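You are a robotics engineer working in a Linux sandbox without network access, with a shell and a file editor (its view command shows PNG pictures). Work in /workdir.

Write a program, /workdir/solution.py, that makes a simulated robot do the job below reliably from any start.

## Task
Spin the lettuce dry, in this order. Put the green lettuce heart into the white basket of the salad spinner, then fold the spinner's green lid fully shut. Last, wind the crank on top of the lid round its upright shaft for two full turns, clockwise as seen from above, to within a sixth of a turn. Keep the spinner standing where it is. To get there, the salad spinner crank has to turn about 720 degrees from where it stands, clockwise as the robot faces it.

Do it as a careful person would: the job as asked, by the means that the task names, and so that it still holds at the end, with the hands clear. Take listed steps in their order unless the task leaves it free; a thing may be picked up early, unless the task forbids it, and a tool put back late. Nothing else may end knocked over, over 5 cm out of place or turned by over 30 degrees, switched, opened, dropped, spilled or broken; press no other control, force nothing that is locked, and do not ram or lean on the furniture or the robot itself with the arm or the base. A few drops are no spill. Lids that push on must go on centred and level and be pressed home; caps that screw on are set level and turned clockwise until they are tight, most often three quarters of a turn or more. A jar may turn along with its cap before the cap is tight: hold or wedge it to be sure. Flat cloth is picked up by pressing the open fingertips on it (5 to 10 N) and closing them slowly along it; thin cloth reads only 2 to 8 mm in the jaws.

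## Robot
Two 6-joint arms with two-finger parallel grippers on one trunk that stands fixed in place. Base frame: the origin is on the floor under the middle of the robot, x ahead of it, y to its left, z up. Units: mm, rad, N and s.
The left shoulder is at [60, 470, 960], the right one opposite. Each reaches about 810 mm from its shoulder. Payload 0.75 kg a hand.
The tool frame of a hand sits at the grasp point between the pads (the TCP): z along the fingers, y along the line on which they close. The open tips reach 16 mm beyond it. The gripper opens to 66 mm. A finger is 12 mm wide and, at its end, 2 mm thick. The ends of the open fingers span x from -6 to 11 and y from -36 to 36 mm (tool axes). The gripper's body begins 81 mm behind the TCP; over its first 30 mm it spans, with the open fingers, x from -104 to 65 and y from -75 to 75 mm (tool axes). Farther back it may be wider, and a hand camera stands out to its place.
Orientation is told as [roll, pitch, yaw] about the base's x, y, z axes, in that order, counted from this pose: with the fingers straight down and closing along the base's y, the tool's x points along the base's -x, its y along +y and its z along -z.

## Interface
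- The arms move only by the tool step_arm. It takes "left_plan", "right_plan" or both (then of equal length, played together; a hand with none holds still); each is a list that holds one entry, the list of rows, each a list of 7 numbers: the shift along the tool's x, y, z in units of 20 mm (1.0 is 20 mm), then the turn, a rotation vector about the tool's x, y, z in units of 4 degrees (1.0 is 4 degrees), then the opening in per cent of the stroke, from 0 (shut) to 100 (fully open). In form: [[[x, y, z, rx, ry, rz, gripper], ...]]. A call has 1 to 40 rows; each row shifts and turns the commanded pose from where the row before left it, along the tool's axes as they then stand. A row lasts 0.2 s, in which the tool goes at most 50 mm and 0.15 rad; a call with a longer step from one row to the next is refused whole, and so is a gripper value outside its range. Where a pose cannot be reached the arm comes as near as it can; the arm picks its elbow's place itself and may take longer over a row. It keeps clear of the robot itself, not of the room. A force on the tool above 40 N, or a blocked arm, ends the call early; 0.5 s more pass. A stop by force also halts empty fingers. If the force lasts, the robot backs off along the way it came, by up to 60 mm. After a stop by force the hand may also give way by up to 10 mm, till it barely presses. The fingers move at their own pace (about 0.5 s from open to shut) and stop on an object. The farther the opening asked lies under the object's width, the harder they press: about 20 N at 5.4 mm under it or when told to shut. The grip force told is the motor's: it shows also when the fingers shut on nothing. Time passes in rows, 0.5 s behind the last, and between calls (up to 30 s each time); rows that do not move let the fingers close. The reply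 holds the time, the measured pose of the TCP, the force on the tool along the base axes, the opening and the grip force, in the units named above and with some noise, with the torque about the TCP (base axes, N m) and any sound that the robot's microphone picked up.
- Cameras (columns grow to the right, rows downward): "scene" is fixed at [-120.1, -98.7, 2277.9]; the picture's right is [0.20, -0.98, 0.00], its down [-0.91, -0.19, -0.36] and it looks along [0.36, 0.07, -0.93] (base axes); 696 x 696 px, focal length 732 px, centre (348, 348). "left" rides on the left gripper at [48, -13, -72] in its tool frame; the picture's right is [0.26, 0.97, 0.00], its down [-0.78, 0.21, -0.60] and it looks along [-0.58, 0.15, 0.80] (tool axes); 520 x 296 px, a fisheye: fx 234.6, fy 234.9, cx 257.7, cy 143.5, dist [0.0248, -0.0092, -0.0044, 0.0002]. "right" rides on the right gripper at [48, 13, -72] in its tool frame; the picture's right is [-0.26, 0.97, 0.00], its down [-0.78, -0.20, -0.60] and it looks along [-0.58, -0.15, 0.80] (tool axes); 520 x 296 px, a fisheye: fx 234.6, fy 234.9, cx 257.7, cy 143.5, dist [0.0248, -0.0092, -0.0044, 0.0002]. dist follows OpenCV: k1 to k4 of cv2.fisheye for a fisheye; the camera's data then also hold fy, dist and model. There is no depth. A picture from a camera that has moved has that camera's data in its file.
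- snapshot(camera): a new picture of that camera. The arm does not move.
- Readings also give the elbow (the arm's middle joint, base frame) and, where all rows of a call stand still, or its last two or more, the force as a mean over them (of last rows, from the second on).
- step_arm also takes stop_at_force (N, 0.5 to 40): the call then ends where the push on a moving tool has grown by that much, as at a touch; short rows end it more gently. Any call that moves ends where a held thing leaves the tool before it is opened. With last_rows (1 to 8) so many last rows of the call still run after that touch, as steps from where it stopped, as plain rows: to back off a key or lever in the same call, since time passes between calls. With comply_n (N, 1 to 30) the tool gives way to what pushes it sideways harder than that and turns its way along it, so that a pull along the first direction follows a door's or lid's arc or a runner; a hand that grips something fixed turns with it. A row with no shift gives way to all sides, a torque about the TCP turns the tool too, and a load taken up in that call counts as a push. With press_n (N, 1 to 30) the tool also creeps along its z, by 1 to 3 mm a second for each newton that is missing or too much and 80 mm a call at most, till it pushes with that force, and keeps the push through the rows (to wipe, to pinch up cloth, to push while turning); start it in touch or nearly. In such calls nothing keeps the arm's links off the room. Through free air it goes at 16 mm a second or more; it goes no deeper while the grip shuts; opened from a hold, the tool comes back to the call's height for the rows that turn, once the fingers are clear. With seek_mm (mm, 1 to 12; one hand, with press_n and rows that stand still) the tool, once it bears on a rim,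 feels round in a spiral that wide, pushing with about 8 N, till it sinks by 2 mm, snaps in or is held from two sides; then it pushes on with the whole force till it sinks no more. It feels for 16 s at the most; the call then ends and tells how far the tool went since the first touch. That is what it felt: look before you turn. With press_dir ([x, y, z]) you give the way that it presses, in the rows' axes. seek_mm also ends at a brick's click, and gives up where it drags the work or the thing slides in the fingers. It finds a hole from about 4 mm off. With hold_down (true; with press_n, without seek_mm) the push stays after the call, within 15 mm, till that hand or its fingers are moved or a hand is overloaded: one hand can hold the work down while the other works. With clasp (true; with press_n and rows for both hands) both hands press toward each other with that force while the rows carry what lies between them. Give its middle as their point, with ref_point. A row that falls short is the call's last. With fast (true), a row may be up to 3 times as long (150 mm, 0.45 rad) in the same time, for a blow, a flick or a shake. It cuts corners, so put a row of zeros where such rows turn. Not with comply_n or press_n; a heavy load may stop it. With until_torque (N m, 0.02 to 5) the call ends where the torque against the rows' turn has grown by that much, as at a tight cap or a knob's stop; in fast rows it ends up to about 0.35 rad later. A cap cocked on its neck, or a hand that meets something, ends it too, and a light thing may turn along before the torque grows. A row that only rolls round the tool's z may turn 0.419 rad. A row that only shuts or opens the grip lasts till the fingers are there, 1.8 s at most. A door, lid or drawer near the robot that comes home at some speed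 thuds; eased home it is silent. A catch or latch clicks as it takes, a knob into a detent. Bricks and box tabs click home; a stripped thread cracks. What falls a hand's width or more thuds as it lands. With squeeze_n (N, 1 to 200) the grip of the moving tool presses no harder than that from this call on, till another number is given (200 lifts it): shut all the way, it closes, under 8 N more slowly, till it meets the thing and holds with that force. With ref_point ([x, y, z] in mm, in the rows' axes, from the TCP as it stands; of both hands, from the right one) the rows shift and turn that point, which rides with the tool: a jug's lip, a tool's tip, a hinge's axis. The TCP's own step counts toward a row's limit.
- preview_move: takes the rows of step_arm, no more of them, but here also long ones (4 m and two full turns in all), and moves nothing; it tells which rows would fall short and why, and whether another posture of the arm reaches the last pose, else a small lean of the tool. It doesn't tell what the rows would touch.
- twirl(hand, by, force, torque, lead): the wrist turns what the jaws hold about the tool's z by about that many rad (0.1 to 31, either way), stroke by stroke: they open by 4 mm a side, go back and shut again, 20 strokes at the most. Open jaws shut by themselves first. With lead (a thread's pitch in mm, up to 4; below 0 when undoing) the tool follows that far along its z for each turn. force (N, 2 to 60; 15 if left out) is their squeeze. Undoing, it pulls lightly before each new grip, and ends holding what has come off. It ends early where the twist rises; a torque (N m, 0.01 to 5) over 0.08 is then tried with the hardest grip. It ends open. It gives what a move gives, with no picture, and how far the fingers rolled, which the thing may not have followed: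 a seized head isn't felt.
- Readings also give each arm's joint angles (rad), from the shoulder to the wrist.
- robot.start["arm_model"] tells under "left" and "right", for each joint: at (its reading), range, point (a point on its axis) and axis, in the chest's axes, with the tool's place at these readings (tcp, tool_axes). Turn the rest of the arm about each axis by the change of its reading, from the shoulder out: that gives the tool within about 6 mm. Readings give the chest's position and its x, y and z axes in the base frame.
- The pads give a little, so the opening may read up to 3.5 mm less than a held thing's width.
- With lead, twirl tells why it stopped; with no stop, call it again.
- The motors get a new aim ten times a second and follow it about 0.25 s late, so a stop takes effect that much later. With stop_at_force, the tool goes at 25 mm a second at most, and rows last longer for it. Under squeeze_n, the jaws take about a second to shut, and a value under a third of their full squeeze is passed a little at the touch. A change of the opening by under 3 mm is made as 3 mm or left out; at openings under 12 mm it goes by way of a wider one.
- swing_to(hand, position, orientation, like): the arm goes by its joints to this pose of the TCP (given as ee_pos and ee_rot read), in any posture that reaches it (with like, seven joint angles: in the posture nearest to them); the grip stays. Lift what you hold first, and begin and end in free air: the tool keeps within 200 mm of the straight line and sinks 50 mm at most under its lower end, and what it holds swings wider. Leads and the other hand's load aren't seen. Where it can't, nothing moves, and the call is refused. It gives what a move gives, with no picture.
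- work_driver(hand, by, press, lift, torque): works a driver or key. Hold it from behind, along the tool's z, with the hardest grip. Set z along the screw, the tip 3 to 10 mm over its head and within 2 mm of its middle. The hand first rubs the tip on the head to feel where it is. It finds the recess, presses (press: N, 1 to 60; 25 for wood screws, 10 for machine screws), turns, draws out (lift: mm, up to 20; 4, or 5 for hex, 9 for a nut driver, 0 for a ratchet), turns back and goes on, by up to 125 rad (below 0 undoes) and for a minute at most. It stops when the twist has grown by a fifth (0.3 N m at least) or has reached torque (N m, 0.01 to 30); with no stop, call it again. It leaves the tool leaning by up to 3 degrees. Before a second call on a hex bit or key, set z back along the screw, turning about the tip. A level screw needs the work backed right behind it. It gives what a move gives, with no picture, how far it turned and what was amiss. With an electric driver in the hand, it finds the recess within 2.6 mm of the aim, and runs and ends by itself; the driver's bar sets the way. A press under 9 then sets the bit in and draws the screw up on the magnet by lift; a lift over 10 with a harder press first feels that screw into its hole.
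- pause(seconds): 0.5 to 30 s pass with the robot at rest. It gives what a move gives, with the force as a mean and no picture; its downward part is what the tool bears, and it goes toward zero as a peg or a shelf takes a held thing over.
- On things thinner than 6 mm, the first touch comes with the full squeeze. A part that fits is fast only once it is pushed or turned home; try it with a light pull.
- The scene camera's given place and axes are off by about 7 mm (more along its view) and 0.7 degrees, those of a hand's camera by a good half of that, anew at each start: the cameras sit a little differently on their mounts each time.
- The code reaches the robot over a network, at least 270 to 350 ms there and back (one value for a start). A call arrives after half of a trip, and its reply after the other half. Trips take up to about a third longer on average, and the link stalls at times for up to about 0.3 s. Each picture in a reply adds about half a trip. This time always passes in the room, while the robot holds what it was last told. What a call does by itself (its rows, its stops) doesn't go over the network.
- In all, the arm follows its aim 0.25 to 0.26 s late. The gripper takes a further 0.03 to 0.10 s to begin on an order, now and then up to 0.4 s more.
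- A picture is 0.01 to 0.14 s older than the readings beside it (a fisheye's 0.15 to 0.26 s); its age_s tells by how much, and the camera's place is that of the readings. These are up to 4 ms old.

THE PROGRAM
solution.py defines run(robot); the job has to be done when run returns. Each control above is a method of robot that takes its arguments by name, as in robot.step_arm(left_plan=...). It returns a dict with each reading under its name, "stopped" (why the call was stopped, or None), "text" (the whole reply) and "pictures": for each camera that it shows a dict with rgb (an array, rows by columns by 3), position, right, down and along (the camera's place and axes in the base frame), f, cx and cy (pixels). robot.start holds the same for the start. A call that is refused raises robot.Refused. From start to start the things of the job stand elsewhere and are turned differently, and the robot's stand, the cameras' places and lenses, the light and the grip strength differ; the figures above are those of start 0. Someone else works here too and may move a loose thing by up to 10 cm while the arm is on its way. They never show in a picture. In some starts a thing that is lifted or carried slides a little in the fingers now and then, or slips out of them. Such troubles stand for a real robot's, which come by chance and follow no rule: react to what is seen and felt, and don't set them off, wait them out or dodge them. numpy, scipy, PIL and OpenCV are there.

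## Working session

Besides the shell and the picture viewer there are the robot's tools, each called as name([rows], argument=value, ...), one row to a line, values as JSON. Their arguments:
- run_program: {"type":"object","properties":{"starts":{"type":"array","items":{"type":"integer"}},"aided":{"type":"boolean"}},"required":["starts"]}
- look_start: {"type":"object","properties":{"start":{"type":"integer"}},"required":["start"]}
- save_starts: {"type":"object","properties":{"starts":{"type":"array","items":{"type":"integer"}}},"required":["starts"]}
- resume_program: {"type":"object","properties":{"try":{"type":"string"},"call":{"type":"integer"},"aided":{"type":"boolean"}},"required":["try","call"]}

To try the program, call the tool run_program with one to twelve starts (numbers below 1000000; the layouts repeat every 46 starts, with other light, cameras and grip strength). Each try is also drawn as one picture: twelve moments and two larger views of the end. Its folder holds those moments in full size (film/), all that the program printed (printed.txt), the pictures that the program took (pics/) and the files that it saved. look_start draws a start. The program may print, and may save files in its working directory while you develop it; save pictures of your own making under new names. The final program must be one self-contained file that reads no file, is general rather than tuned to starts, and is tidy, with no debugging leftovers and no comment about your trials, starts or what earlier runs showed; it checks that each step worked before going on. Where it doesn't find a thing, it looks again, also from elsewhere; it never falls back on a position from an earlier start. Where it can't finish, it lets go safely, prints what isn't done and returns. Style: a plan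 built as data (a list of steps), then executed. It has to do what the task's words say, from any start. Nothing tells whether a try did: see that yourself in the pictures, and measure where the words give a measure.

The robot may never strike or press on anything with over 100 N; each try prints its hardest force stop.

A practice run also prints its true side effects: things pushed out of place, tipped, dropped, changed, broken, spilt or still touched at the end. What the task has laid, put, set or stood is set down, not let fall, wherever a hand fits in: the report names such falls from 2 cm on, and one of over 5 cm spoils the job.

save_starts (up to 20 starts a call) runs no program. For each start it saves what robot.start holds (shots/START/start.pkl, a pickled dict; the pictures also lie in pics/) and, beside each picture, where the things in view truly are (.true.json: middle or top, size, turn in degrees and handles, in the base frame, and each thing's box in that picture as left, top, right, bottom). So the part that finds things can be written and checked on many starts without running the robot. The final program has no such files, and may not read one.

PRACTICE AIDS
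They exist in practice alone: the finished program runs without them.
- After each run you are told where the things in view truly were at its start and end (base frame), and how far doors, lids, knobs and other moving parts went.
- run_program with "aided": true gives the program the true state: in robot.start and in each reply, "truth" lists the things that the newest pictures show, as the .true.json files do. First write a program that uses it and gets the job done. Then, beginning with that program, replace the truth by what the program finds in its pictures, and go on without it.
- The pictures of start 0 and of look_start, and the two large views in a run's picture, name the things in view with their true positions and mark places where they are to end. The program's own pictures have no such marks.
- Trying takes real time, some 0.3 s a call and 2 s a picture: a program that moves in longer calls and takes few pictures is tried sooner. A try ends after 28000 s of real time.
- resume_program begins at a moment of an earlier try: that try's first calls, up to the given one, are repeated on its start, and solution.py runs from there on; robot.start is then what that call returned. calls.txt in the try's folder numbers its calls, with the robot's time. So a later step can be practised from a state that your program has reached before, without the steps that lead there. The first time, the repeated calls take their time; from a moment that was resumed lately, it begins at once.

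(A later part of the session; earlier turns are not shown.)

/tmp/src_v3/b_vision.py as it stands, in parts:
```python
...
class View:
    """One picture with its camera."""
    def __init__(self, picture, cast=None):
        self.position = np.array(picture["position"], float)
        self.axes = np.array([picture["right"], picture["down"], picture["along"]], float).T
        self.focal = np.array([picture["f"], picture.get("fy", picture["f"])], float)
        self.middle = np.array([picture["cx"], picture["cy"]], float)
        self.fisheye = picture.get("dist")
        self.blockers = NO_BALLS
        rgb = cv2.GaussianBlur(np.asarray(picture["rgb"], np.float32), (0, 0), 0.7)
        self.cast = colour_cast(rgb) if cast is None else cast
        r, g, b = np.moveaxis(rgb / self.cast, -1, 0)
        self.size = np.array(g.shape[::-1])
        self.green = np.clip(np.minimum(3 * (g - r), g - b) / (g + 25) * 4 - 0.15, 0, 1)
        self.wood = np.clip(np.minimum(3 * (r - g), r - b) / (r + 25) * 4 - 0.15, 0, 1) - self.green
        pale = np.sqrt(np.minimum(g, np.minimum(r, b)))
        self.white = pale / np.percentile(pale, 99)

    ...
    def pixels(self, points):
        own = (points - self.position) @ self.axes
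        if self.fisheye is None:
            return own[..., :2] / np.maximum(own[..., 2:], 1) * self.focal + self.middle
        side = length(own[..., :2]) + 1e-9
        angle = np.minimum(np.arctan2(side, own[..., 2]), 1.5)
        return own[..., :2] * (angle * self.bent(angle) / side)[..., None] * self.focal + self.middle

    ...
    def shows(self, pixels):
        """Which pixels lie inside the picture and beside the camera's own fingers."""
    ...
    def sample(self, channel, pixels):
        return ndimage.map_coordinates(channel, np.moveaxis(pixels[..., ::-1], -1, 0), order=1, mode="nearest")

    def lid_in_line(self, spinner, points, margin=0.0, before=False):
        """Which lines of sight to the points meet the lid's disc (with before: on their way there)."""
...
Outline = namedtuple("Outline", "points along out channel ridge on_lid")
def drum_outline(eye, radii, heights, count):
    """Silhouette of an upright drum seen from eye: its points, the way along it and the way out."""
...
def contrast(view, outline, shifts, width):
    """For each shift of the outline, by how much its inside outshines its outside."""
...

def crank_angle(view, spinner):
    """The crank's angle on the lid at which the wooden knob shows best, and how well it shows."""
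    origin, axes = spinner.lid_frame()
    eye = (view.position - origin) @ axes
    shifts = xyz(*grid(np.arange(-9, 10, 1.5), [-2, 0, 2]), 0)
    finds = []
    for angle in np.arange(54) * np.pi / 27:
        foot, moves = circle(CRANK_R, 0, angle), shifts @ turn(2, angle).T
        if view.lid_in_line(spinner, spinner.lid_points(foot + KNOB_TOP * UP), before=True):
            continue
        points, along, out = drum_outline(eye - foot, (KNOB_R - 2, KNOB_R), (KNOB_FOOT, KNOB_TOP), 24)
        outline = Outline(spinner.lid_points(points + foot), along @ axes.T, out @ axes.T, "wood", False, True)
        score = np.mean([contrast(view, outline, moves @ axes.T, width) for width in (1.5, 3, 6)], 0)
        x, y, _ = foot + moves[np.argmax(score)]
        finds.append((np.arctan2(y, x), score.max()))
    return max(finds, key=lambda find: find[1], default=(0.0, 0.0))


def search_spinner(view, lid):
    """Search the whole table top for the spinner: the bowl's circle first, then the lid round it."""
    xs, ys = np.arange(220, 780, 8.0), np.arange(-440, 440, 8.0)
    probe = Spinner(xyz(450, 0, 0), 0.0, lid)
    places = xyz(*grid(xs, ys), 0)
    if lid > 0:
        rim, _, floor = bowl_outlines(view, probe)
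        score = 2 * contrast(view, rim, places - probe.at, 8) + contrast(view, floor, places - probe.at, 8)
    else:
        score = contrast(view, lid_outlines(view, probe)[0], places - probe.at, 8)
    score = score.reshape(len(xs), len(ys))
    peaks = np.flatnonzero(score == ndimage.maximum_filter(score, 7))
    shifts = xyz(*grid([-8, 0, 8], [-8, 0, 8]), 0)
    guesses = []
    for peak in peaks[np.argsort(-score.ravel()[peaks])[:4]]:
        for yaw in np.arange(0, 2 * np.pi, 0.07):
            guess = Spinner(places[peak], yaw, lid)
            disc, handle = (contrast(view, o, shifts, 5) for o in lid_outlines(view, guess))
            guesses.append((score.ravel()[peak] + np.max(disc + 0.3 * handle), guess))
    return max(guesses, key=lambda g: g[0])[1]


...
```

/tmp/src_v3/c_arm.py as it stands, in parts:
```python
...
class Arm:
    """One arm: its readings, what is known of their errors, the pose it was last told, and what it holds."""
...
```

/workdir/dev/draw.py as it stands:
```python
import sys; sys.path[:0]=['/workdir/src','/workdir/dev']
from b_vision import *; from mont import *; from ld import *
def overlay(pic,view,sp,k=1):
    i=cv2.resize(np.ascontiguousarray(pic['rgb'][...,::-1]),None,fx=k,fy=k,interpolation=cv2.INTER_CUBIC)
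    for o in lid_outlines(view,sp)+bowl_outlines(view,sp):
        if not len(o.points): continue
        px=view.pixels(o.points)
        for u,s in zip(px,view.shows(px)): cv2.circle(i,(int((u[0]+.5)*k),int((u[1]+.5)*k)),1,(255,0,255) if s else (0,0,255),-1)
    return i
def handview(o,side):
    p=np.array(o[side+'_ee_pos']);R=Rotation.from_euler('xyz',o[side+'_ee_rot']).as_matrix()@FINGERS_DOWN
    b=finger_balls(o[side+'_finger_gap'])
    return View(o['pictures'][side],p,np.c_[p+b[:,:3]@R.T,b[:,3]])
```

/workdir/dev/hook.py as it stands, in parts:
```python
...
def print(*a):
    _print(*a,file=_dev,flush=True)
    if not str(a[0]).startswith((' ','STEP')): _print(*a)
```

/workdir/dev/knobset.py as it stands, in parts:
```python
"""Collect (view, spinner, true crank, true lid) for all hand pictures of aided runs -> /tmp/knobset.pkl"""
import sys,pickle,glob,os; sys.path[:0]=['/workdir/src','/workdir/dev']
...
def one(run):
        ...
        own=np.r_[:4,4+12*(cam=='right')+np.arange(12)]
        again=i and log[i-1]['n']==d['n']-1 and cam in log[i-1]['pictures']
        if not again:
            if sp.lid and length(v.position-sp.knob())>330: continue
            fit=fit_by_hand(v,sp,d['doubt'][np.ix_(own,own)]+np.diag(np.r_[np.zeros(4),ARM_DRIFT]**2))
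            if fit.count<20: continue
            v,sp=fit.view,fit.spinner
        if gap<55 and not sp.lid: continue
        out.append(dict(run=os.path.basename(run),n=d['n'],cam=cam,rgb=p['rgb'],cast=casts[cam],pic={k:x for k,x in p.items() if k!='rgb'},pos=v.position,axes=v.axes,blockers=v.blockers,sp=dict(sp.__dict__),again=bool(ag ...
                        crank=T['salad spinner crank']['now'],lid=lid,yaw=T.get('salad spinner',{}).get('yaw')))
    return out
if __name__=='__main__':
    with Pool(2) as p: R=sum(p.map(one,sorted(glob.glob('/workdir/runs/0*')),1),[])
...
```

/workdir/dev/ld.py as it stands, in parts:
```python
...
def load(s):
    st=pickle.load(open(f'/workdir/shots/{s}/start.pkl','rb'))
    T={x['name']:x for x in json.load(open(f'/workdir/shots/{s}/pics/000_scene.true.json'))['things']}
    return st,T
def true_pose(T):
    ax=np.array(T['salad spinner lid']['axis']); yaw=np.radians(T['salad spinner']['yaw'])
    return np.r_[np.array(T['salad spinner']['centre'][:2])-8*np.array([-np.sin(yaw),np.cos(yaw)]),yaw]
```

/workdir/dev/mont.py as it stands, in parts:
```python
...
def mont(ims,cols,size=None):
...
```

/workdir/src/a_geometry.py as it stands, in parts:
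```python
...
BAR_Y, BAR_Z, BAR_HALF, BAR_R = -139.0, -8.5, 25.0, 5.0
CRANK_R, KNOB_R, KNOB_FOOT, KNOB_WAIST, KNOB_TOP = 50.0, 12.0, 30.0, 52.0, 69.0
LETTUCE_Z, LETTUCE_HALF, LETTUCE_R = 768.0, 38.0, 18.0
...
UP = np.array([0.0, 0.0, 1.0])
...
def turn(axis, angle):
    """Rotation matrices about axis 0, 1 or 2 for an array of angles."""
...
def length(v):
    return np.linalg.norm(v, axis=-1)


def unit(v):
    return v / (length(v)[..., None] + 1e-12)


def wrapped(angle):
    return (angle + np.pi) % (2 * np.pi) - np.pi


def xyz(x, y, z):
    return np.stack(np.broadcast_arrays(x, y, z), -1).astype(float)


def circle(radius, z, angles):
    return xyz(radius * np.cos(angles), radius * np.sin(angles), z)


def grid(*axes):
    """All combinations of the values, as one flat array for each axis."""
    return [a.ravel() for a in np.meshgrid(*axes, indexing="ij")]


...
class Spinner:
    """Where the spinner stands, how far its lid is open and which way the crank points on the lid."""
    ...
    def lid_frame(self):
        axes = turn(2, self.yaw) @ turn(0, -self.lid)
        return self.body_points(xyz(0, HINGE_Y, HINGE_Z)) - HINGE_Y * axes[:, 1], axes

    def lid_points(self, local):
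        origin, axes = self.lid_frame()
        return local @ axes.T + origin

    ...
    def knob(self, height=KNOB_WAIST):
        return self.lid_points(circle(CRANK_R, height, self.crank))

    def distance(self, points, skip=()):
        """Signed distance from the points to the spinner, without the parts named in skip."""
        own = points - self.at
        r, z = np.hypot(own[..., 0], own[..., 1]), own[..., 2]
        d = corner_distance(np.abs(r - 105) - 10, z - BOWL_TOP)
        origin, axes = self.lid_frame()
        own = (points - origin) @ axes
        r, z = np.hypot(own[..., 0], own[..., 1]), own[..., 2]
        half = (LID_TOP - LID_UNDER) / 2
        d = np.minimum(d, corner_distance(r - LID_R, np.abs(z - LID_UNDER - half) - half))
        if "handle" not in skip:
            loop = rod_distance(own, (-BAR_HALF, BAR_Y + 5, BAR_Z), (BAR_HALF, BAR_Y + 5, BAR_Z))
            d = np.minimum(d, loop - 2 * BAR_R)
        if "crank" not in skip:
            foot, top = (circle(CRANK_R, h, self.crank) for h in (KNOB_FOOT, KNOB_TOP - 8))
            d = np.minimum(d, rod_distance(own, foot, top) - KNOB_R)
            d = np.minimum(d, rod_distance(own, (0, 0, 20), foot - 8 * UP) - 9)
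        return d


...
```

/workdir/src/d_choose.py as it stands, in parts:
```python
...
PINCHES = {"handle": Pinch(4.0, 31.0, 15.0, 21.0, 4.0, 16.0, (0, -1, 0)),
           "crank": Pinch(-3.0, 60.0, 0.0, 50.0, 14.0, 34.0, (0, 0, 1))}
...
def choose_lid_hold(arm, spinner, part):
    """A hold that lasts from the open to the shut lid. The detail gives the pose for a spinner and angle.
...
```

```bash
cd /workdir && ls -la /tmp/knobset.pkl && cat > dev/t_knob2.py <<'E'
import sys,pickle; sys.path[:0]=['/workdir/src','/workdir/dev']
from e_job import *
from draw import mont
from multiprocessing import Pool
np.set_printoptions(legacy='1.25',suppress=True,linewidth=200)
R=pickle.load(open('/tmp/knobset.pkl','rb'))
def get(r):
    v=View(dict(r['pic'],rgb=r['rgb']),r['cast']); v.position,v.axes,v.blockers=r['pos'],r['axes'],r['blockers']
    sp=Spinner(**r['sp'])
    true=np.radians(r['crank'])+(0 if sp.lid or r['yaw'] is None else wrapped(np.radians(r['yaw'])-sp.yaw))
    return v,sp,true
def one(i):
    v,sp,true=get(R[i]); a,s=crank_angle(v,sp)
    return np.degrees(wrapped(a-true)),s
def draw(i,extra=None):
    r=R[i]; v,sp,true=get(r); im=np.ascontiguousarray(r['rgb'][...,::-1]).copy()
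    a,s=crank_angle(v,sp)
    for ang,col in ((true,(0,255,0)),(a,(255,0,255))):
        for z in np.linspace(KNOB_FOOT,KNOB_TOP,4):
            for u in v.pixels(sp.lid_points(circle(CRANK_R,0,ang)+circle(KNOB_R,z,np.arange(12)*np.pi/6))): cv2.circle(im,(int(u[0]),int(u[1])),1,col,-1)
    cv2.putText(im,f"{i} {r['run'][-8:]} {r['n']} {np.degrees(wrapped(a-true)):.0f} {s:.2f}",(5,20),0,0.6,(0,0,255),2)
    return im
if __name__=='__main__':
    with Pool(2) as p: out=np.array(p.map(one,range(len(R))))
    np.save('/tmp/knobout.npy',out)
    for name,sel in (('standoff',[r['again'] for r in R]),('open other',[r['lid']>50 and not r['again'] for r in R]),('shut',[r['lid']<50 for r in R])):
        o=out[np.array(sel)]; good=np.abs(o[:,0])<15
        print(name,len(o),'right',good.sum(),'scores right',np.percentile(o[good,1],[0,5,25,50]).round(2),'wrong',np.sort(o[~good,1])[::-1][:12].round(2))
    for i,r in enumerate(R):
        if r['again']: print(i,r['run'],r['n'],out[i].round(2))
E
time OMP_NUM_THREADS=1 python3 dev/t_knob2.py
```

```text
-rw-r--r-- 1 agent agent 424889864 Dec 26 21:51 /tmp/knobset.pkl
standoff 25 right 16 scores right [0.45 0.45 0.57 0.88] wrong [1.06 0.86 0.86 0.84 0.84 0.8  0.79 0.72 0.42]
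open other 360 right 201 scores right [0. 0. 0. 0.] wrong [1.08 1.07 0.99 0.99 0.98 0.93 0.93 0.92 0.91 0.91 0.91 0.9 ]
shut 533 right 524 scores right [0.48 0.83 1.19 1.32] wrong [1.14 1.12 1.09 0.76 0.74 0.73 0.72 0.71 0.7 ]
5 011_start1 57 [-2.2   0.59]
37 011_start4 58 [2.16 0.96]
57 011_start6 56 [-4.44  1.22]
89 012_start24 44 [1.72 1.4 ]
145 012_start6 53 [2.36 1.19]
159 012_start7 56 [2.69 0.79]
421 014_start29 46 [-0.1  1.2]
452 014_start35 42 [0.1  1.04]
691 020_start157 37 [0.   1.32]
753 026_start186 39 [-3.87  0.64]
761 026_start186 117 [2.35 1.34]
779 026_start195 41 [66.57  0.72]
795 026_start196 60 [-120.1     0.86]
798 026_start196 69 [-124.33    0.8 ]
801 026_start196 78 [-142.89    0.84]
804 026_start196 87 [-137.31    0.79]
807 026_start196 96 [-122.7     0.84]
810 026_start196 105 [-122.62    0.86]
839 026_start206 41 [93.33  0.42]
841 026_start206 48 [-4.06  0.45]
843 026_start206 55 [-3.87  0.45]
845 026_start206 62 [-3.87  0.47]
847 026_start206 69 [-3.87  0.5 ]
873 026_start210 44 [2.36 0.71]
889 026_start211 37 [-60.     1.06]
real	0m26.949s
user	0m49.260s
sys	0m2.662s
```

```bash
cd /workdir && python3 - <<'E'
import sys; sys.path[:0]=['dev']
from t_knob2 import *
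out=np.load('/tmp/knobout.npy')
bad=[i for i,r in enumerate(R) if r['lid']<50 and abs(out[i,0])>15]
print([(i,R[i]['run'],R[i]['n'],out[i].round(2)) for i in bad])
cv2.imwrite('/tmp/a.png',mont([draw(i) for i in [779,795,839,889,5,753]+bad[:9]],3))
E
```

```text
[(117, '012_start31', 101, array([88.85,  1.12])), (124, '012_start31', 119, array([173.65,   0.73])), (129, '012_start31', 135, array([90.79,  1.09])), (727, '020_start169', 77, array([-139.8 ,    0.76])), (728, '020_start169', 79, array([-162.71,    0.71])), (733, '020_start169', 95, array([96.22,  1.14])), (739, '020_start169', 113, array([-138.4 ,    0.74])), (740, '020_start169', 115, array([-177.55,    0.72])), (745, '020_start169', 130, array([42.01,  0.7 ]))]
```

View /tmp/a.png

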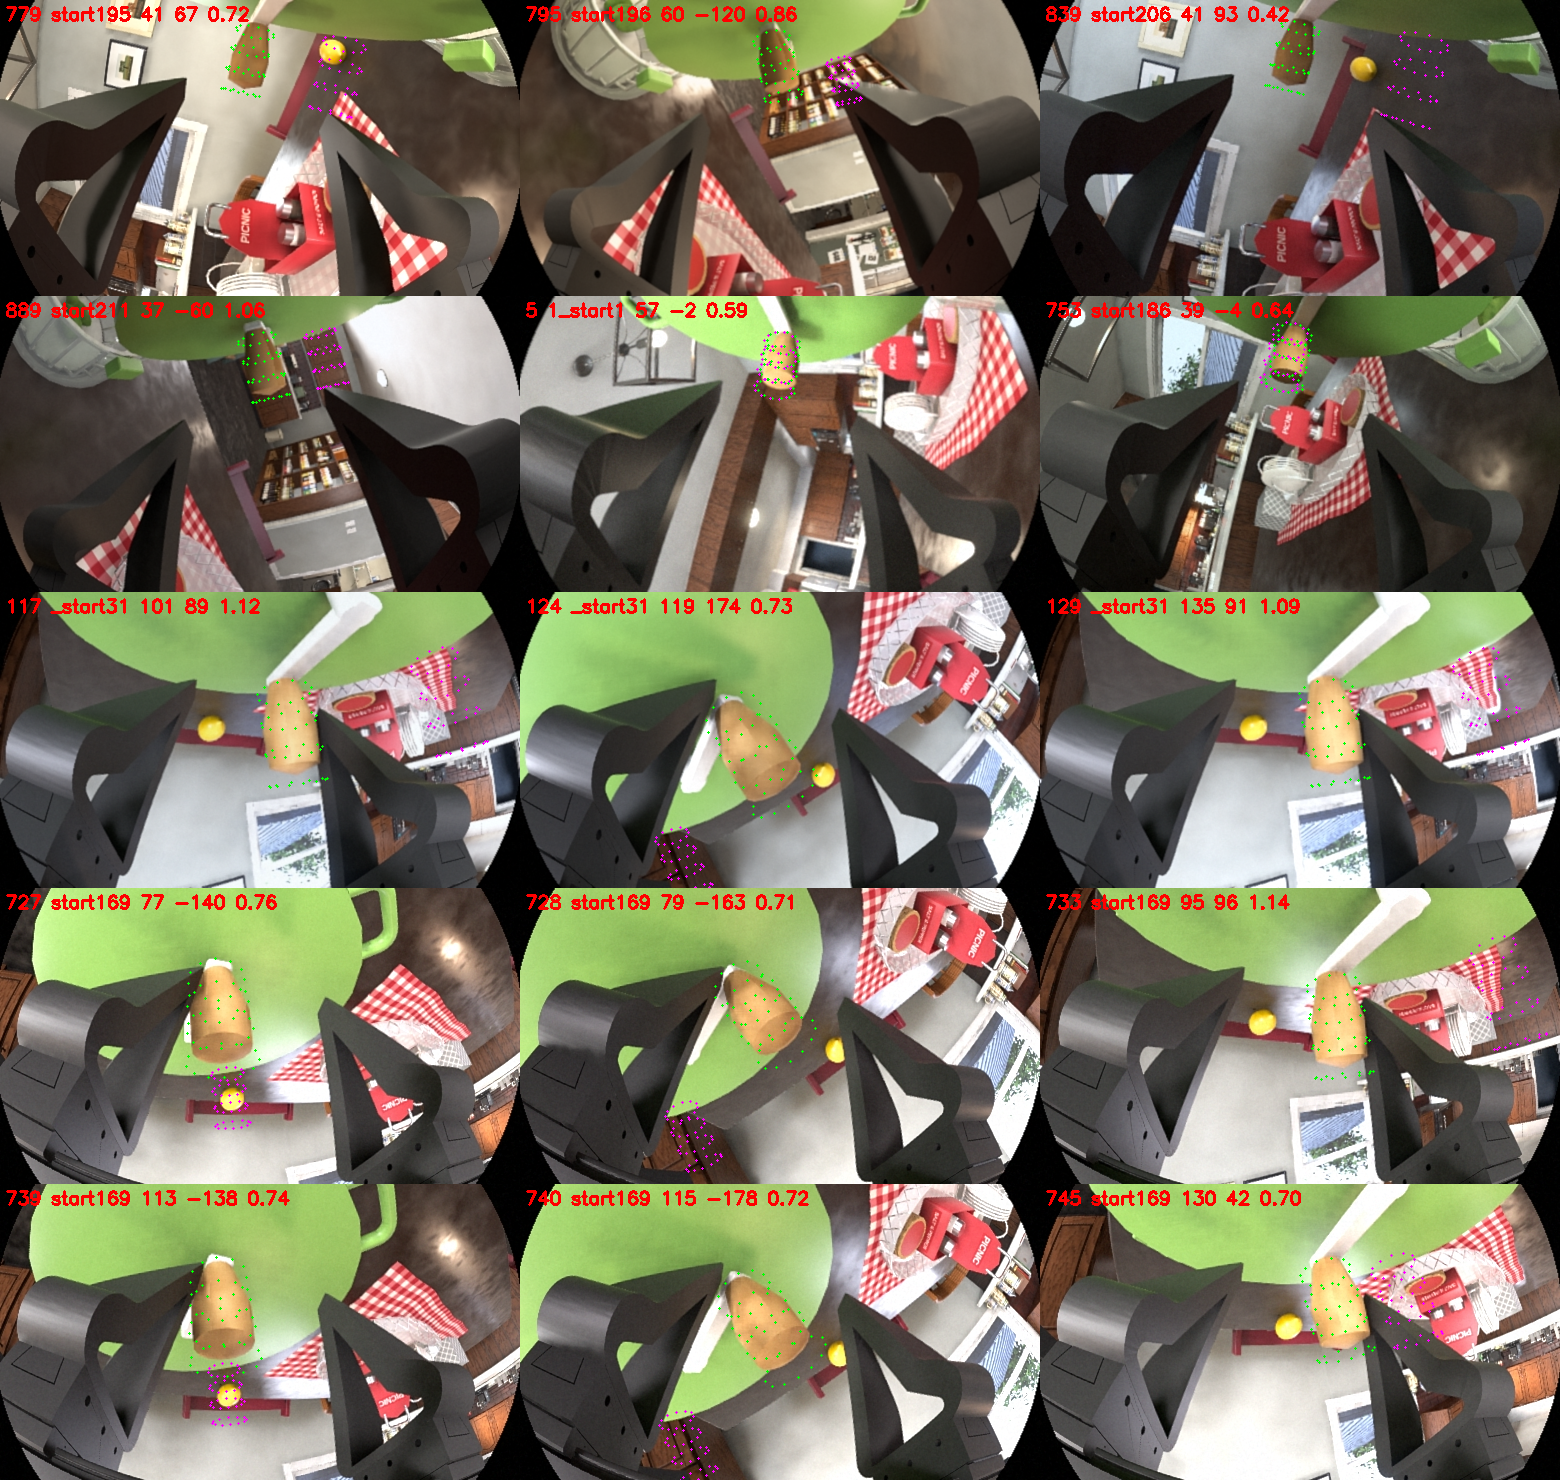

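```bash
cd /workdir && cat > dev/t_knobshape.py <<'E'
import sys; sys.path[:0]=['/workdir/dev']
from t_knob2 import *
from scipy.optimize import minimize
out=np.load('/tmp/knobout.npy')
sel=[]
for i,r in enumerate(R):
    sp=Spinner(**r['sp'])
    if r['lid']<50 and abs(out[i,0])<8 and out[i,1]>1.25:
        v,sp,true=get(r); sp=replace(sp,crank=true); d=length(v.position-sp.knob())
        el=np.degrees(np.arcsin(unit(v.position-sp.knob())[2]))
        if d<190: sel.append((el,i,d))
sel.sort(); print(len(sel),[round(s[0]) for s in sel[::8]])
sel=sel[:25]+sel[25::10]
data=[]
for el,i,d in sel:
    v,sp,true=get(R[i]); sp=replace(sp,crank=true)
    lab,n=ndimage.label(v.wood>0.3); u=v.pixels(sp.knob(48)).round().astype(int); l=lab[u[1],u[0]]
    if l==0: continue
    m=ndimage.binary_fill_holes(lab==l); c=max(cv2.findContours(m.astype(np.uint8),cv2.RETR_EXTERNAL,cv2.CHAIN_APPROX_NONE)[0],key=len)[:,0].astype(float)
    if cv2.contourArea(cv2.convexHull(c.astype(np.float32)))>1.1*m.sum(): continue
    o,ax=sp.lid_frame(); eye=(v.position-o)@ax-circle(CRANK_R,0,true); rays=v.rays(c[::3])@ax
    data.append((eye,rays))
print(len(data))
from scipy.optimize import least_squares
def dist(P,p):
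    z0,r0,z1,r1,z2,r2=p
    r=np.hypot(P[...,0],P[...,1]); z=P[...,2]
    return np.max([z0-z,z-z2,(r-r0-(r1-r0)*(z-z0)/(z1-z0))*np.cos(np.arctan((r1-r0)/(z1-z0))),(r-r1-(r2-r1)*(z-z1)/(z2-z1))*np.cos(np.arctan((r2-r1)/(z2-z1)))],0)
def res(x):
    o=[]
    for k,(eye,rays) in enumerate(data):
        s=x[6+3*k:9+3*k]; e=eye-s; t=length(e-[0,0,48])+np.arange(-25,25,0.5)
        o+= [dist(e+rays[:,None]*t[:,None],x[:6]).min(1)/3,s/[3,3,1.5]]
    return np.concatenate(o)
f=least_squares(res,np.r_[30,8,52,12,64,10,np.zeros(3*len(data))],loss='soft_l1',f_scale=.3,max_nfev=12,diff_step=None)
print(f.x[:6].round(1),f.x[6:].reshape(-1,3).std(0),f.x[6:].reshape(-1,3).mean(0),np.std(f.fun)*3)
E
time OMP_NUM_THREADS=2 python3 dev/t_knobshape.py
cat > dev/t_knobcol.py <<'E'
import sys; sys.path[:0]=['/workdir/dev']
from t_knob2 import *
out=np.load('/tmp/knobout.npy')
K=[];B=[]
for i,r in enumerate(R):
    v,sp,true=get(r); sp=replace(sp,crank=true)
    if not (r['again'] or (r['lid']<50 and abs(out[i,0])<6)): continue
    rgb=cv2.GaussianBlur(r['rgb'].astype(np.float32),(0,0),0.7)/r['cast']
    pts=sp.lid_points(circle(CRANK_R,0,true)+circle(4,np.repeat([44,50,56],6),np.tile(np.arange(6),3)))
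    u=v.pixels(pts); ok=v.shows(u)
    if ok.sum()<10: continue
    c=np.stack([v.sample(rgb[...,k],u[ok]) for k in range(3)],-1); K.append(np.c_[c,np.full(len(c),r['again'])])
K=np.concatenate(K)
for nm,k in (('shut',K[K[:,3]==0]),('standoff',K[K[:,3]==1])):
    r,g,b=k[:,:3].T
    print(nm,len(k))
    for n,x in (('r',r),('hue',(g-b)/(r-b+1e-6)),('sat',(r-b)/r),('g/r',g/r),('b/g',b/g)): print('  ',n,np.percentile(x,[0.5,2,10,50,90,98,99.5]).round(2))
for i,nm,(x,y) in ((779,'lemon',(333,52)),(889,'cab',(325,60)),(889,'knob',(265,70)),(5,'cab',(280,110)),(5,'beam',(215,180)),(779,'red',(270,225)),(795,'shelf',(290,100)),(839,'knob',(255,60))):
    r=R[i]; c=(r['rgb'][y-2:y+3,x-2:x+3].reshape(-1,3).mean(0)/r['cast']); print(nm,c.round(),'hue',((c[1]-c[2])/(c[0]-c[2])).round(2),'sat',(1-c[2]/c[0]).round(2))
E
python3 dev/t_knobcol.py
```

```text
283 [60, 62, 64, 65, 67, 68, 69, 69, 69, 70, 70, 70, 70, 71, 71, 71, 71, 71, 72, 72, 72, 73, 73, 74, 75, 76, 77, 78, 79, 80, 80, 82, 82, 84, 86, 87]
43
[29.3  8.5 49.9 10.6 63.5 10.3] [1.48031765 1.23477556 0.24820615] [ 0.08545746 -0.0417232   0.01396522] 1.3368682805496748
shut 9193
   r [149.12 158.16 178.92 218.12 245.66 255.4  264.3 ]
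   hue [0.5  0.51 0.52 0.56 0.66 0.93 1.14]
   sat [0.16 0.27 0.43 0.53 0.57 0.59 0.6 ]
   g/r [0.7  0.71 0.73 0.77 0.85 0.98 1.03]
   b/g [0.56 0.57 0.59 0.61 0.66 0.73 0.82]
standoff 450
   r [ 83.1   85.08 100.14 149.42 244.44 248.51 252.17]
   hue [0.51 0.52 0.54 0.57 0.67 0.89 1.05]
   sat [0.17 0.27 0.42 0.54 0.6  0.61 0.64]
   g/r [0.71 0.73 0.74 0.76 0.86 0.97 1.01]
   b/g [0.49 0.52 0.55 0.6  0.68 0.75 0.82]
lemon [237. 238.  81.] hue 1.01 sat 0.66
cab [99. 67. 51.] hue 0.32 sat 0.48
knob [126.  94.  59.] hue 0.53 sat 0.53
cab [149. 102.  76.] hue 0.37 sat 0.49
beam [118.  85.  69.] hue 0.33 sat 0.42
red [179.  52.  58.] hue -0.05 sat 0.67
shelf [175. 152. 119.] hue 0.6 sat 0.32
knob [100.  76.  47.] hue 0.55 sat 0.53
real	0m11.630s
user	0m12.951s
sys	0m0.216s
```

```bash
cd /workdir && cp -r src /tmp/src_v4 && python3 - <<'E'
import re
p='/workdir/src/b_vision.py'; s=open(p).read()
s=s.replace("""        self.wood = np.clip(np.minimum(3 * (r - g), r - b) / (r + 25) * 4 - 0.15, 0, 1) - self.green
""","""        hue, warmth = (g - b) / np.maximum(r - b, 1), (r - b) / (r + 10)
        self.wood = np.clip(np.min([(hue - 0.38) / 0.08, (0.9 - hue) / 0.15, (warmth - 0.18) / 0.12], 0), 0, 1)
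""")
old=s[s.index("def crank_angle"):s.index("def search_spinner")]
new='''def knob_outline(eye):
    """Silhouette of the knob, its ends and its sides, seen from eye: as for a drum."""
    radii, heights = (KNOB_R - 4, KNOB_R - 1), (KNOB_FOOT, KNOB_TOP)
    shares = np.tile(np.linspace(0.2, 0.9, 6), 2)
    out = np.repeat([1, -1], 6)[:, None] * unit(np.cross(UP, eye))
    sides = out * np.interp(shares, (0, 0.6), radii)[:, None] + xyz(0, 0, np.interp(shares, (0, 1), heights))
    return (np.r_[pair] for pair in zip(drum_outline(eye, radii, heights, 16), (sides, [UP] * 12, out)))


def crank_angle(view, spinner):
    """The crank's angle on the lid at which the wooden knob shows best, and how well it shows (up to 1)."""
    origin, axes = spinner.lid_frame()
    eye = (view.position - origin) @ axes
    shifts = xyz(*grid(np.arange(-9, 10, 1.5), [-2, 0, 2]), 0)
    finds = []
    for angle in np.arange(54) * np.pi / 27:
        foot, moves = circle(CRANK_R, 0, angle), shifts @ turn(2, angle).T
        if view.lid_in_line(spinner, spinner.lid_points(foot + KNOB_TOP * UP), before=True):
            continue
        points, along, out = knob_outline(eye - foot)
        outline = Outline(spinner.lid_points(points + foot), along @ axes.T, out @ axes.T, "wood", False, True)
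        score = np.mean([contrast(view, outline, moves @ axes.T, width) for width in (2, 4, 6)], 0)
        x, y, _ = foot + moves[np.argmax(score)]
        finds.append((np.arctan2(y, x), score.max()))
    return max(finds, key=lambda find: find[1], default=(0.0, 0.0))


'''
s=s.replace(old,new); open(p,'w').write(s)
p='/workdir/src/a_geometry.py'; s=open(p).read()
s=s.replace("50.0, 12.0, 30.0, 52.0, 69.0","50.0, 12.0, 30.0, 52.0, 64.0").replace("(KNOB_FOOT, KNOB_TOP - 8)","(KNOB_FOOT, KNOB_TOP - 4)"); open(p,'w').write(s)
E
time OMP_NUM_THREADS=1 python3 dev/t_knob2.py
```

```text
standoff 25 right 25 scores right [0.52 0.84 0.86 0.93] wrong []
open other 360 right 293 scores right [0.   0.   0.   0.38] wrong [0.93 0.87 0.85 0.81 0.77 0.72 0.7  0.68 0.65 0.61 0.6  0.57]
shut 533 right 533 scores right [0.36 0.72 0.93 0.98] wrong []
5 011_start1 57 [2.34 0.95]
37 011_start4 58 [2.29 0.52]
57 011_start6 56 [0.   0.96]
89 012_start24 44 [-0.5   0.98]
145 012_start6 53 [2.29 0.93]
159 012_start7 56 [2.5  0.98]
421 014_start29 46 [-0.1   0.92]
452 014_start35 42 [0.1 1. ]
691 020_start157 37 [0.   0.97]
753 026_start186 39 [0.   0.88]
761 026_start186 117 [2.2  0.99]
779 026_start195 41 [-0.1   0.96]
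795 026_start196 60 [-2.15  0.86]
798 026_start196 69 [-0.1   0.85]
801 026_start196 78 [-0.1   0.84]
804 026_start196 87 [-2.15  0.85]
807 026_start196 96 [-0.1   0.85]
810 026_start196 105 [-2.15  0.85]
839 026_start206 41 [0.  0.9]
841 026_start206 48 [-2.69  0.95]
843 026_start206 55 [-2.79  0.93]
845 026_start206 62 [-2.79  0.93]
847 026_start206 69 [0.   0.94]
873 026_start210 44 [0.   0.98]
889 026_start211 37 [-1.94  0.96]
real	0m30.649s
user	0m55.927s
sys	0m4.076s
```

```bash
cd /workdir && python3 - <<'E'
import sys; sys.path[:0]=['dev']
from t_knob2 import *
out=np.load('/tmp/knobout.npy')
low=sorted([i for i,r in enumerate(R) if r['lid']<50],key=lambda i:out[i,1])
print([(i,out[i].round(2)) for i in low[:14]])
wrong=sorted([i for i,r in enumerate(R) if r['lid']>50 and abs(out[i,0])>15],key=lambda i:-out[i,1])
cv2.imwrite('/tmp/a.png',mont([draw(i) for i in [37]+low[:7]+wrong[:4]],3))
o=out[[r['lid']<50 for r in R],0]; print(np.percentile(np.abs(o),[50,90,99,100]))
E
```

```text
[(107, array([-4.98,  0.36])), (114, array([-0.65,  0.37])), (330, array([-0.22,  0.43])), (725, array([-3.89,  0.5 ])), (732, array([-0.16,  0.52])), (319, array([1.18, 0.55])), (122, array([-0.45,  0.55])), (108, array([0.24, 0.55])), (738, array([1.18, 0.58])), (726, array([1.11, 0.59])), (383, array([0.86, 0.59])), (781, array([0.81, 0.59])), (312, array([-0.25,  0.59])), (589, array([-1.08,  0.6 ]))]
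[1.16320828 2.71264599 4.92762473 7.37310446]
```

View /tmp/a.png

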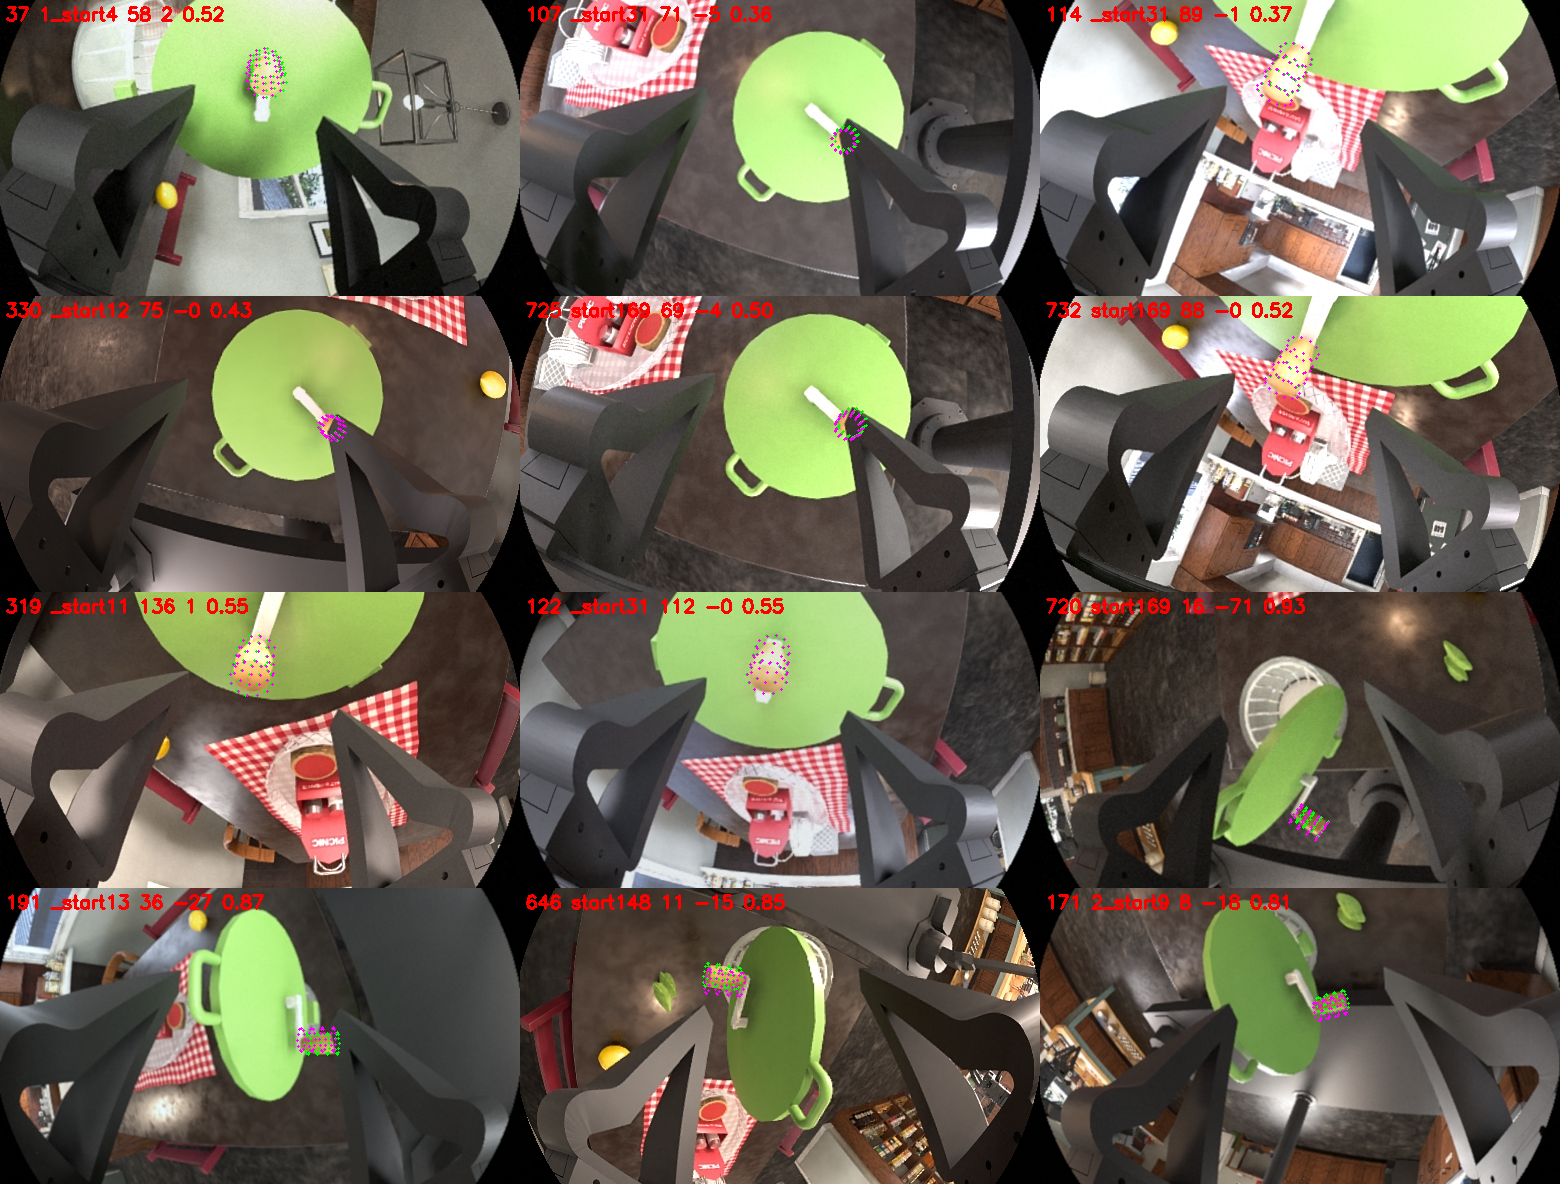

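```bash
cd /workdir && cat > dev/t_knob3.py <<'E'
import sys; sys.path[:0]=['/workdir/dev']
from t_knob2 import *
import b_vision
def finds(view,spinner):
    origin, axes = spinner.lid_frame(); eye = (view.position - origin) @ axes
    shifts = xyz(*grid(np.arange(-9, 10, 1.5), [-2, 0, 2]), 0); F=[]
    for angle in np.arange(54) * np.pi / 27:
        foot, moves = circle(CRANK_R, 0, angle), shifts @ turn(2, angle).T
        points, along, out = knob_outline(eye - foot)
        outline = Outline(spinner.lid_points(points + foot), along @ axes.T, out @ axes.T, "wood", False, True)
        F.append((angle,np.mean([contrast(view, outline, moves @ axes.T, width) for width in (2, 4, 6)], 0).max()))
    return np.array(F)
V=[lambda h,w:[(h-.38)/.08,(.9-h)/.15,(w-.18)/.12],
   lambda h,w:[(h-.38)/.08,(1.5-1.1*w-h)/.15,(w-.12)/.1],
   lambda h,w:[(h-.38)/.08,(1.6-1.2*w-h)/.15,(w-.08)/.1],
   lambda h,w:[(h-.35)/.1,(1.5-w-h)/.15,(w-.15)/.1]]
def one(i):
    r=R[i]; v,sp,true=get(r); rr,g,b=np.moveaxis(cv2.GaussianBlur(r['rgb'].astype(np.float32),(0,0),.7)/r['cast'],-1,0)
    h,w=(g-b)/np.maximum(rr-b,1),(rr-b)/(rr+10); o=[]
    for f in V:
        v.wood=np.clip(np.min(f(h,w),0),0,1); F=finds(v,sp); d=np.abs(wrapped(F[:,0]-true))
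        o.append((F[d<.15,1].max(),F[d>.6,1].max()))
    return o
sel=[i for i,r in enumerate(R) if r['again'] or r['lid']<50]
with Pool(2) as p: o=np.array(p.map(one,sel))
for k in range(len(V)): print(k,'true',np.sort(o[:,k,0])[:10].round(2),'false',np.sort(o[:,k,1])[::-1][:8].round(2),'margin',np.sort(o[:,k,0]-o[:,k,1])[:6].round(2),[sel[j] for j in np.argsort(-o[:,k,1])[:4]])
E
time OMP_NUM_THREADS=1 python3 dev/t_knob3.py
```

```text
0 true [0.36 0.37 0.43 0.5  0.52 0.52 0.55 0.55 0.55 0.58] false [0.47 0.45 0.36 0.36 0.36 0.35 0.32 0.32] margin [0.16 0.36 0.36 0.42 0.43 0.43] [739, 727, 807, 801]
1 true [0.56 0.57 0.61 0.66 0.74 0.75 0.75 0.75 0.77 0.77] false [0.69 0.62 0.6  0.57 0.56 0.55 0.53 0.51] margin [0.29 0.33 0.36 0.37 0.38 0.38] [296, 46, 893, 42]
2 true [0.56 0.59 0.65 0.69 0.7  0.7  0.7  0.71 0.71 0.71] false [0.74 0.74 0.73 0.73 0.71 0.7  0.7  0.69] margin [0.19 0.21 0.21 0.22 0.23 0.23] [182, 286, 879, 820]
3 true [0.51 0.54 0.59 0.67 0.74 0.76 0.76 0.76 0.77 0.77] false [0.54 0.52 0.51 0.49 0.42 0.42 0.41 0.41] margin [0.33 0.39 0.4  0.4  0.41 0.42] [691, 46, 296, 42]
real	1m13.760s
user	2m23.712s
sys	0m2.053s
```

```bash
cd /workdir && cat > dev/t_both.py <<'E'
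import sys,time; sys.path[:0]=['/workdir/src','/workdir/dev']
from e_job import *; from ld import *
from multiprocessing import Pool
np.set_printoptions(legacy='1.25',suppress=True,linewidth=170)
class Rb: pass
def one(s):
    st,T=load(s%36); x,y,yaw=true_pose(T)
    sp=Spinner(np.array([x,y,0]),yaw); rb=Rb(); rb.start=st
    l=f"{s:2d} {round(x)} {round(y):4d} {round(np.degrees(yaw)):4d}"
    for part in PINCHES:
        c=max([choose_lid_hold(Arm(rb,a),sp,part) for a in('left','right')],key=lambda c:c.score); _,hold=c.detail
        l+=f" | {c.arm.side[0]} {part} {c.score:4.0f} {np.round(np.degrees(hold.__closure__[0].cell_contents[:4]))}"
    return yaw,l
with Pool(2) as p:
    for _,l in sorted(p.map(one,range(36))): print(l)
E
time OMP_NUM_THREADS=1 python3 dev/t_both.py
```

```text
10 323   -4 -175 | l handle   11 [-57.  23. -12.   3.] | r crank   33 [ 1. -2. -2. -0.]
14 368   70 -175 | l handle   21 [-43.  22. -21.   1.] | r crank   31 [-2.  7. 16.  0.]
 9 301  -24 -167 | l handle    8 [-61.  23.  -3.   0.] | r crank   33 [-1.  0.  2. -0.]
30 393   89 -161 | l handle   18 [-48.  20. -12.   2.] | r crank   32 [-4.  4. 21.  0.]
16 442  100 -159 | l handle   14 [-53.  22. -14.   1.] | r crank   31 [-1.  9. 29.  0.]
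19 362    3 -159 | l handle    6 [-63.  23.  -2.   3.] | r crank   33 [ 1.  1.  3. -0.]
28 426  106 -144 | l handle   14 [-53.  21.   1.   0.] | r crank   31 [-3.  5. 23.  0.]
 0 369   73 -135 | l handle   14 [-50.  31.  23.   0.] | r crank   32 [-2. -1. 15. -0.]
12 449  139 -127 | l handle   13 [-51.  23.  14.   4.] | r crank   26 [-6. -5. 49.  0.]
27 365  -68  -97 | r handle   21 [-34.  49. -23.   5.] | r crank   22 [-5.  1. 65. -0.]
25 343   86  -92 | l handle   23 [-35.  48.  18.  -4.] | l crank  -26 [  6.   9. -62.  -2.]
33 405   35  -91 | l handle   15 [-37.  47.  43. -17.] | l crank  -26 [  6.   9. -62.  -2.]
22 350   42  -78 | l handle   21 [-34.  49.  24.  -7.] | l crank   22 [  5.  -1. -65.   0.]
11 361   13  -70 | l handle   20 [-33.  48.  28. -13.] | l crank   23 [  6.  -7. -59.  -0.]
34 384   16  -69 | l handle   22 [-29.  49.  31.  -3.] | l crank   22 [  5.  -5. -64.   0.]
26 393  -24  -52 | l handle   21 [-14.  49.  37.  -8.] | l crank   27 [  6.   4. -46.   0.]
17 466  106  -43 | l handle   29 [-8. 24. 33. -0.] | l crank   28 [  7.   1. -41.   0.]
23 390   60  -38 | l handle   26 [ 4. 42. 29. -0.] | l crank   32 [ -1.  -1. -23.  -0.]
 2 398 -101  -26 | r handle   17 [-49.  21.   3.  -1.] | l crank   26 [  6.  -7. -42.  -2.]
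 7 531   71  -15 | l handle   -8 [ 8. 52. 54. 10.] | l crank   30 [ -1.  -9. -31.  -0.]
15 441  -90   -3 | r handle   19 [-41.  23.  32.  -3.] | r crank  -26 [  6.   9. -62.  -2.]
 1 561   69   -2 | l handle -inf [ -4.  64. -47.  31.] | l crank   28 [  1.  -9. -37.  -1.]
 5 448  -75   11 | r handle   23 [-35.  24.  38.  -1.] | r crank  -26 [ -3.   8. -65.   1.]
20 402  -29   23 | r handle   24 [-34.  26.  38.  -2.] | l crank   28 [ -3.  -9. -42.   0.]
 3 484   -9   56 | r handle   22 [-0. 31. 53. -0.] | r crank   27 [  5.   1. -45.   0.]
21 438   20   58 | r handle   24 [-2. 28. 46.  0.] | l crank   28 [-3. -1. 42. -0.]
13 392  105   75 | r handle   -1 [-18.  46.  59.   5.] | l crank   30 [ -5.  -1. -26.   0.]
24 478  114   75 | l handle -inf [ -4.  64. -47.  31.] | l crank   33 [ 1. -2. -6.  0.]
35 436   60   75 | r handle  -15 [ 2. 57. 63.  2.] | l crank   33 [-2.  0.  6. -0.]
29 438   55   87 | l handle -inf [ -4.  64. -47.  31.] | l crank   33 [-1.  1. -5.  0.]
32 392   78   95 | l handle   19 [  0.  48. -52.   0.] | l crank   31 [-1.  0. -5.  0.]
 4 458   60  100 | l handle   -6 [  1.  49. -57.  -8.] | l crank   33 [-1.  0.  3.  0.]
 6 447   48  101 | l handle    4 [ -4.  48. -60.  -1.] | l crank   33 [ 0. -1.  4.  0.]
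31 553   29  142 | l handle   21 [-17.  32. -58.   0.] | l crank   25 [-4.  5. 48. -1.]
 8 347    6  174 | l handle   15 [-50.  24. -25.   0.] | r crank   33 [ 0.  0. -3.  0.]
18 371   31  179 | l handle   16 [-50.  21. -21.   0.] | r crank   32 [2. 7. 9. 0.]
real	0m8.239s
user	0m14.068s
sys	0m0.487s
```

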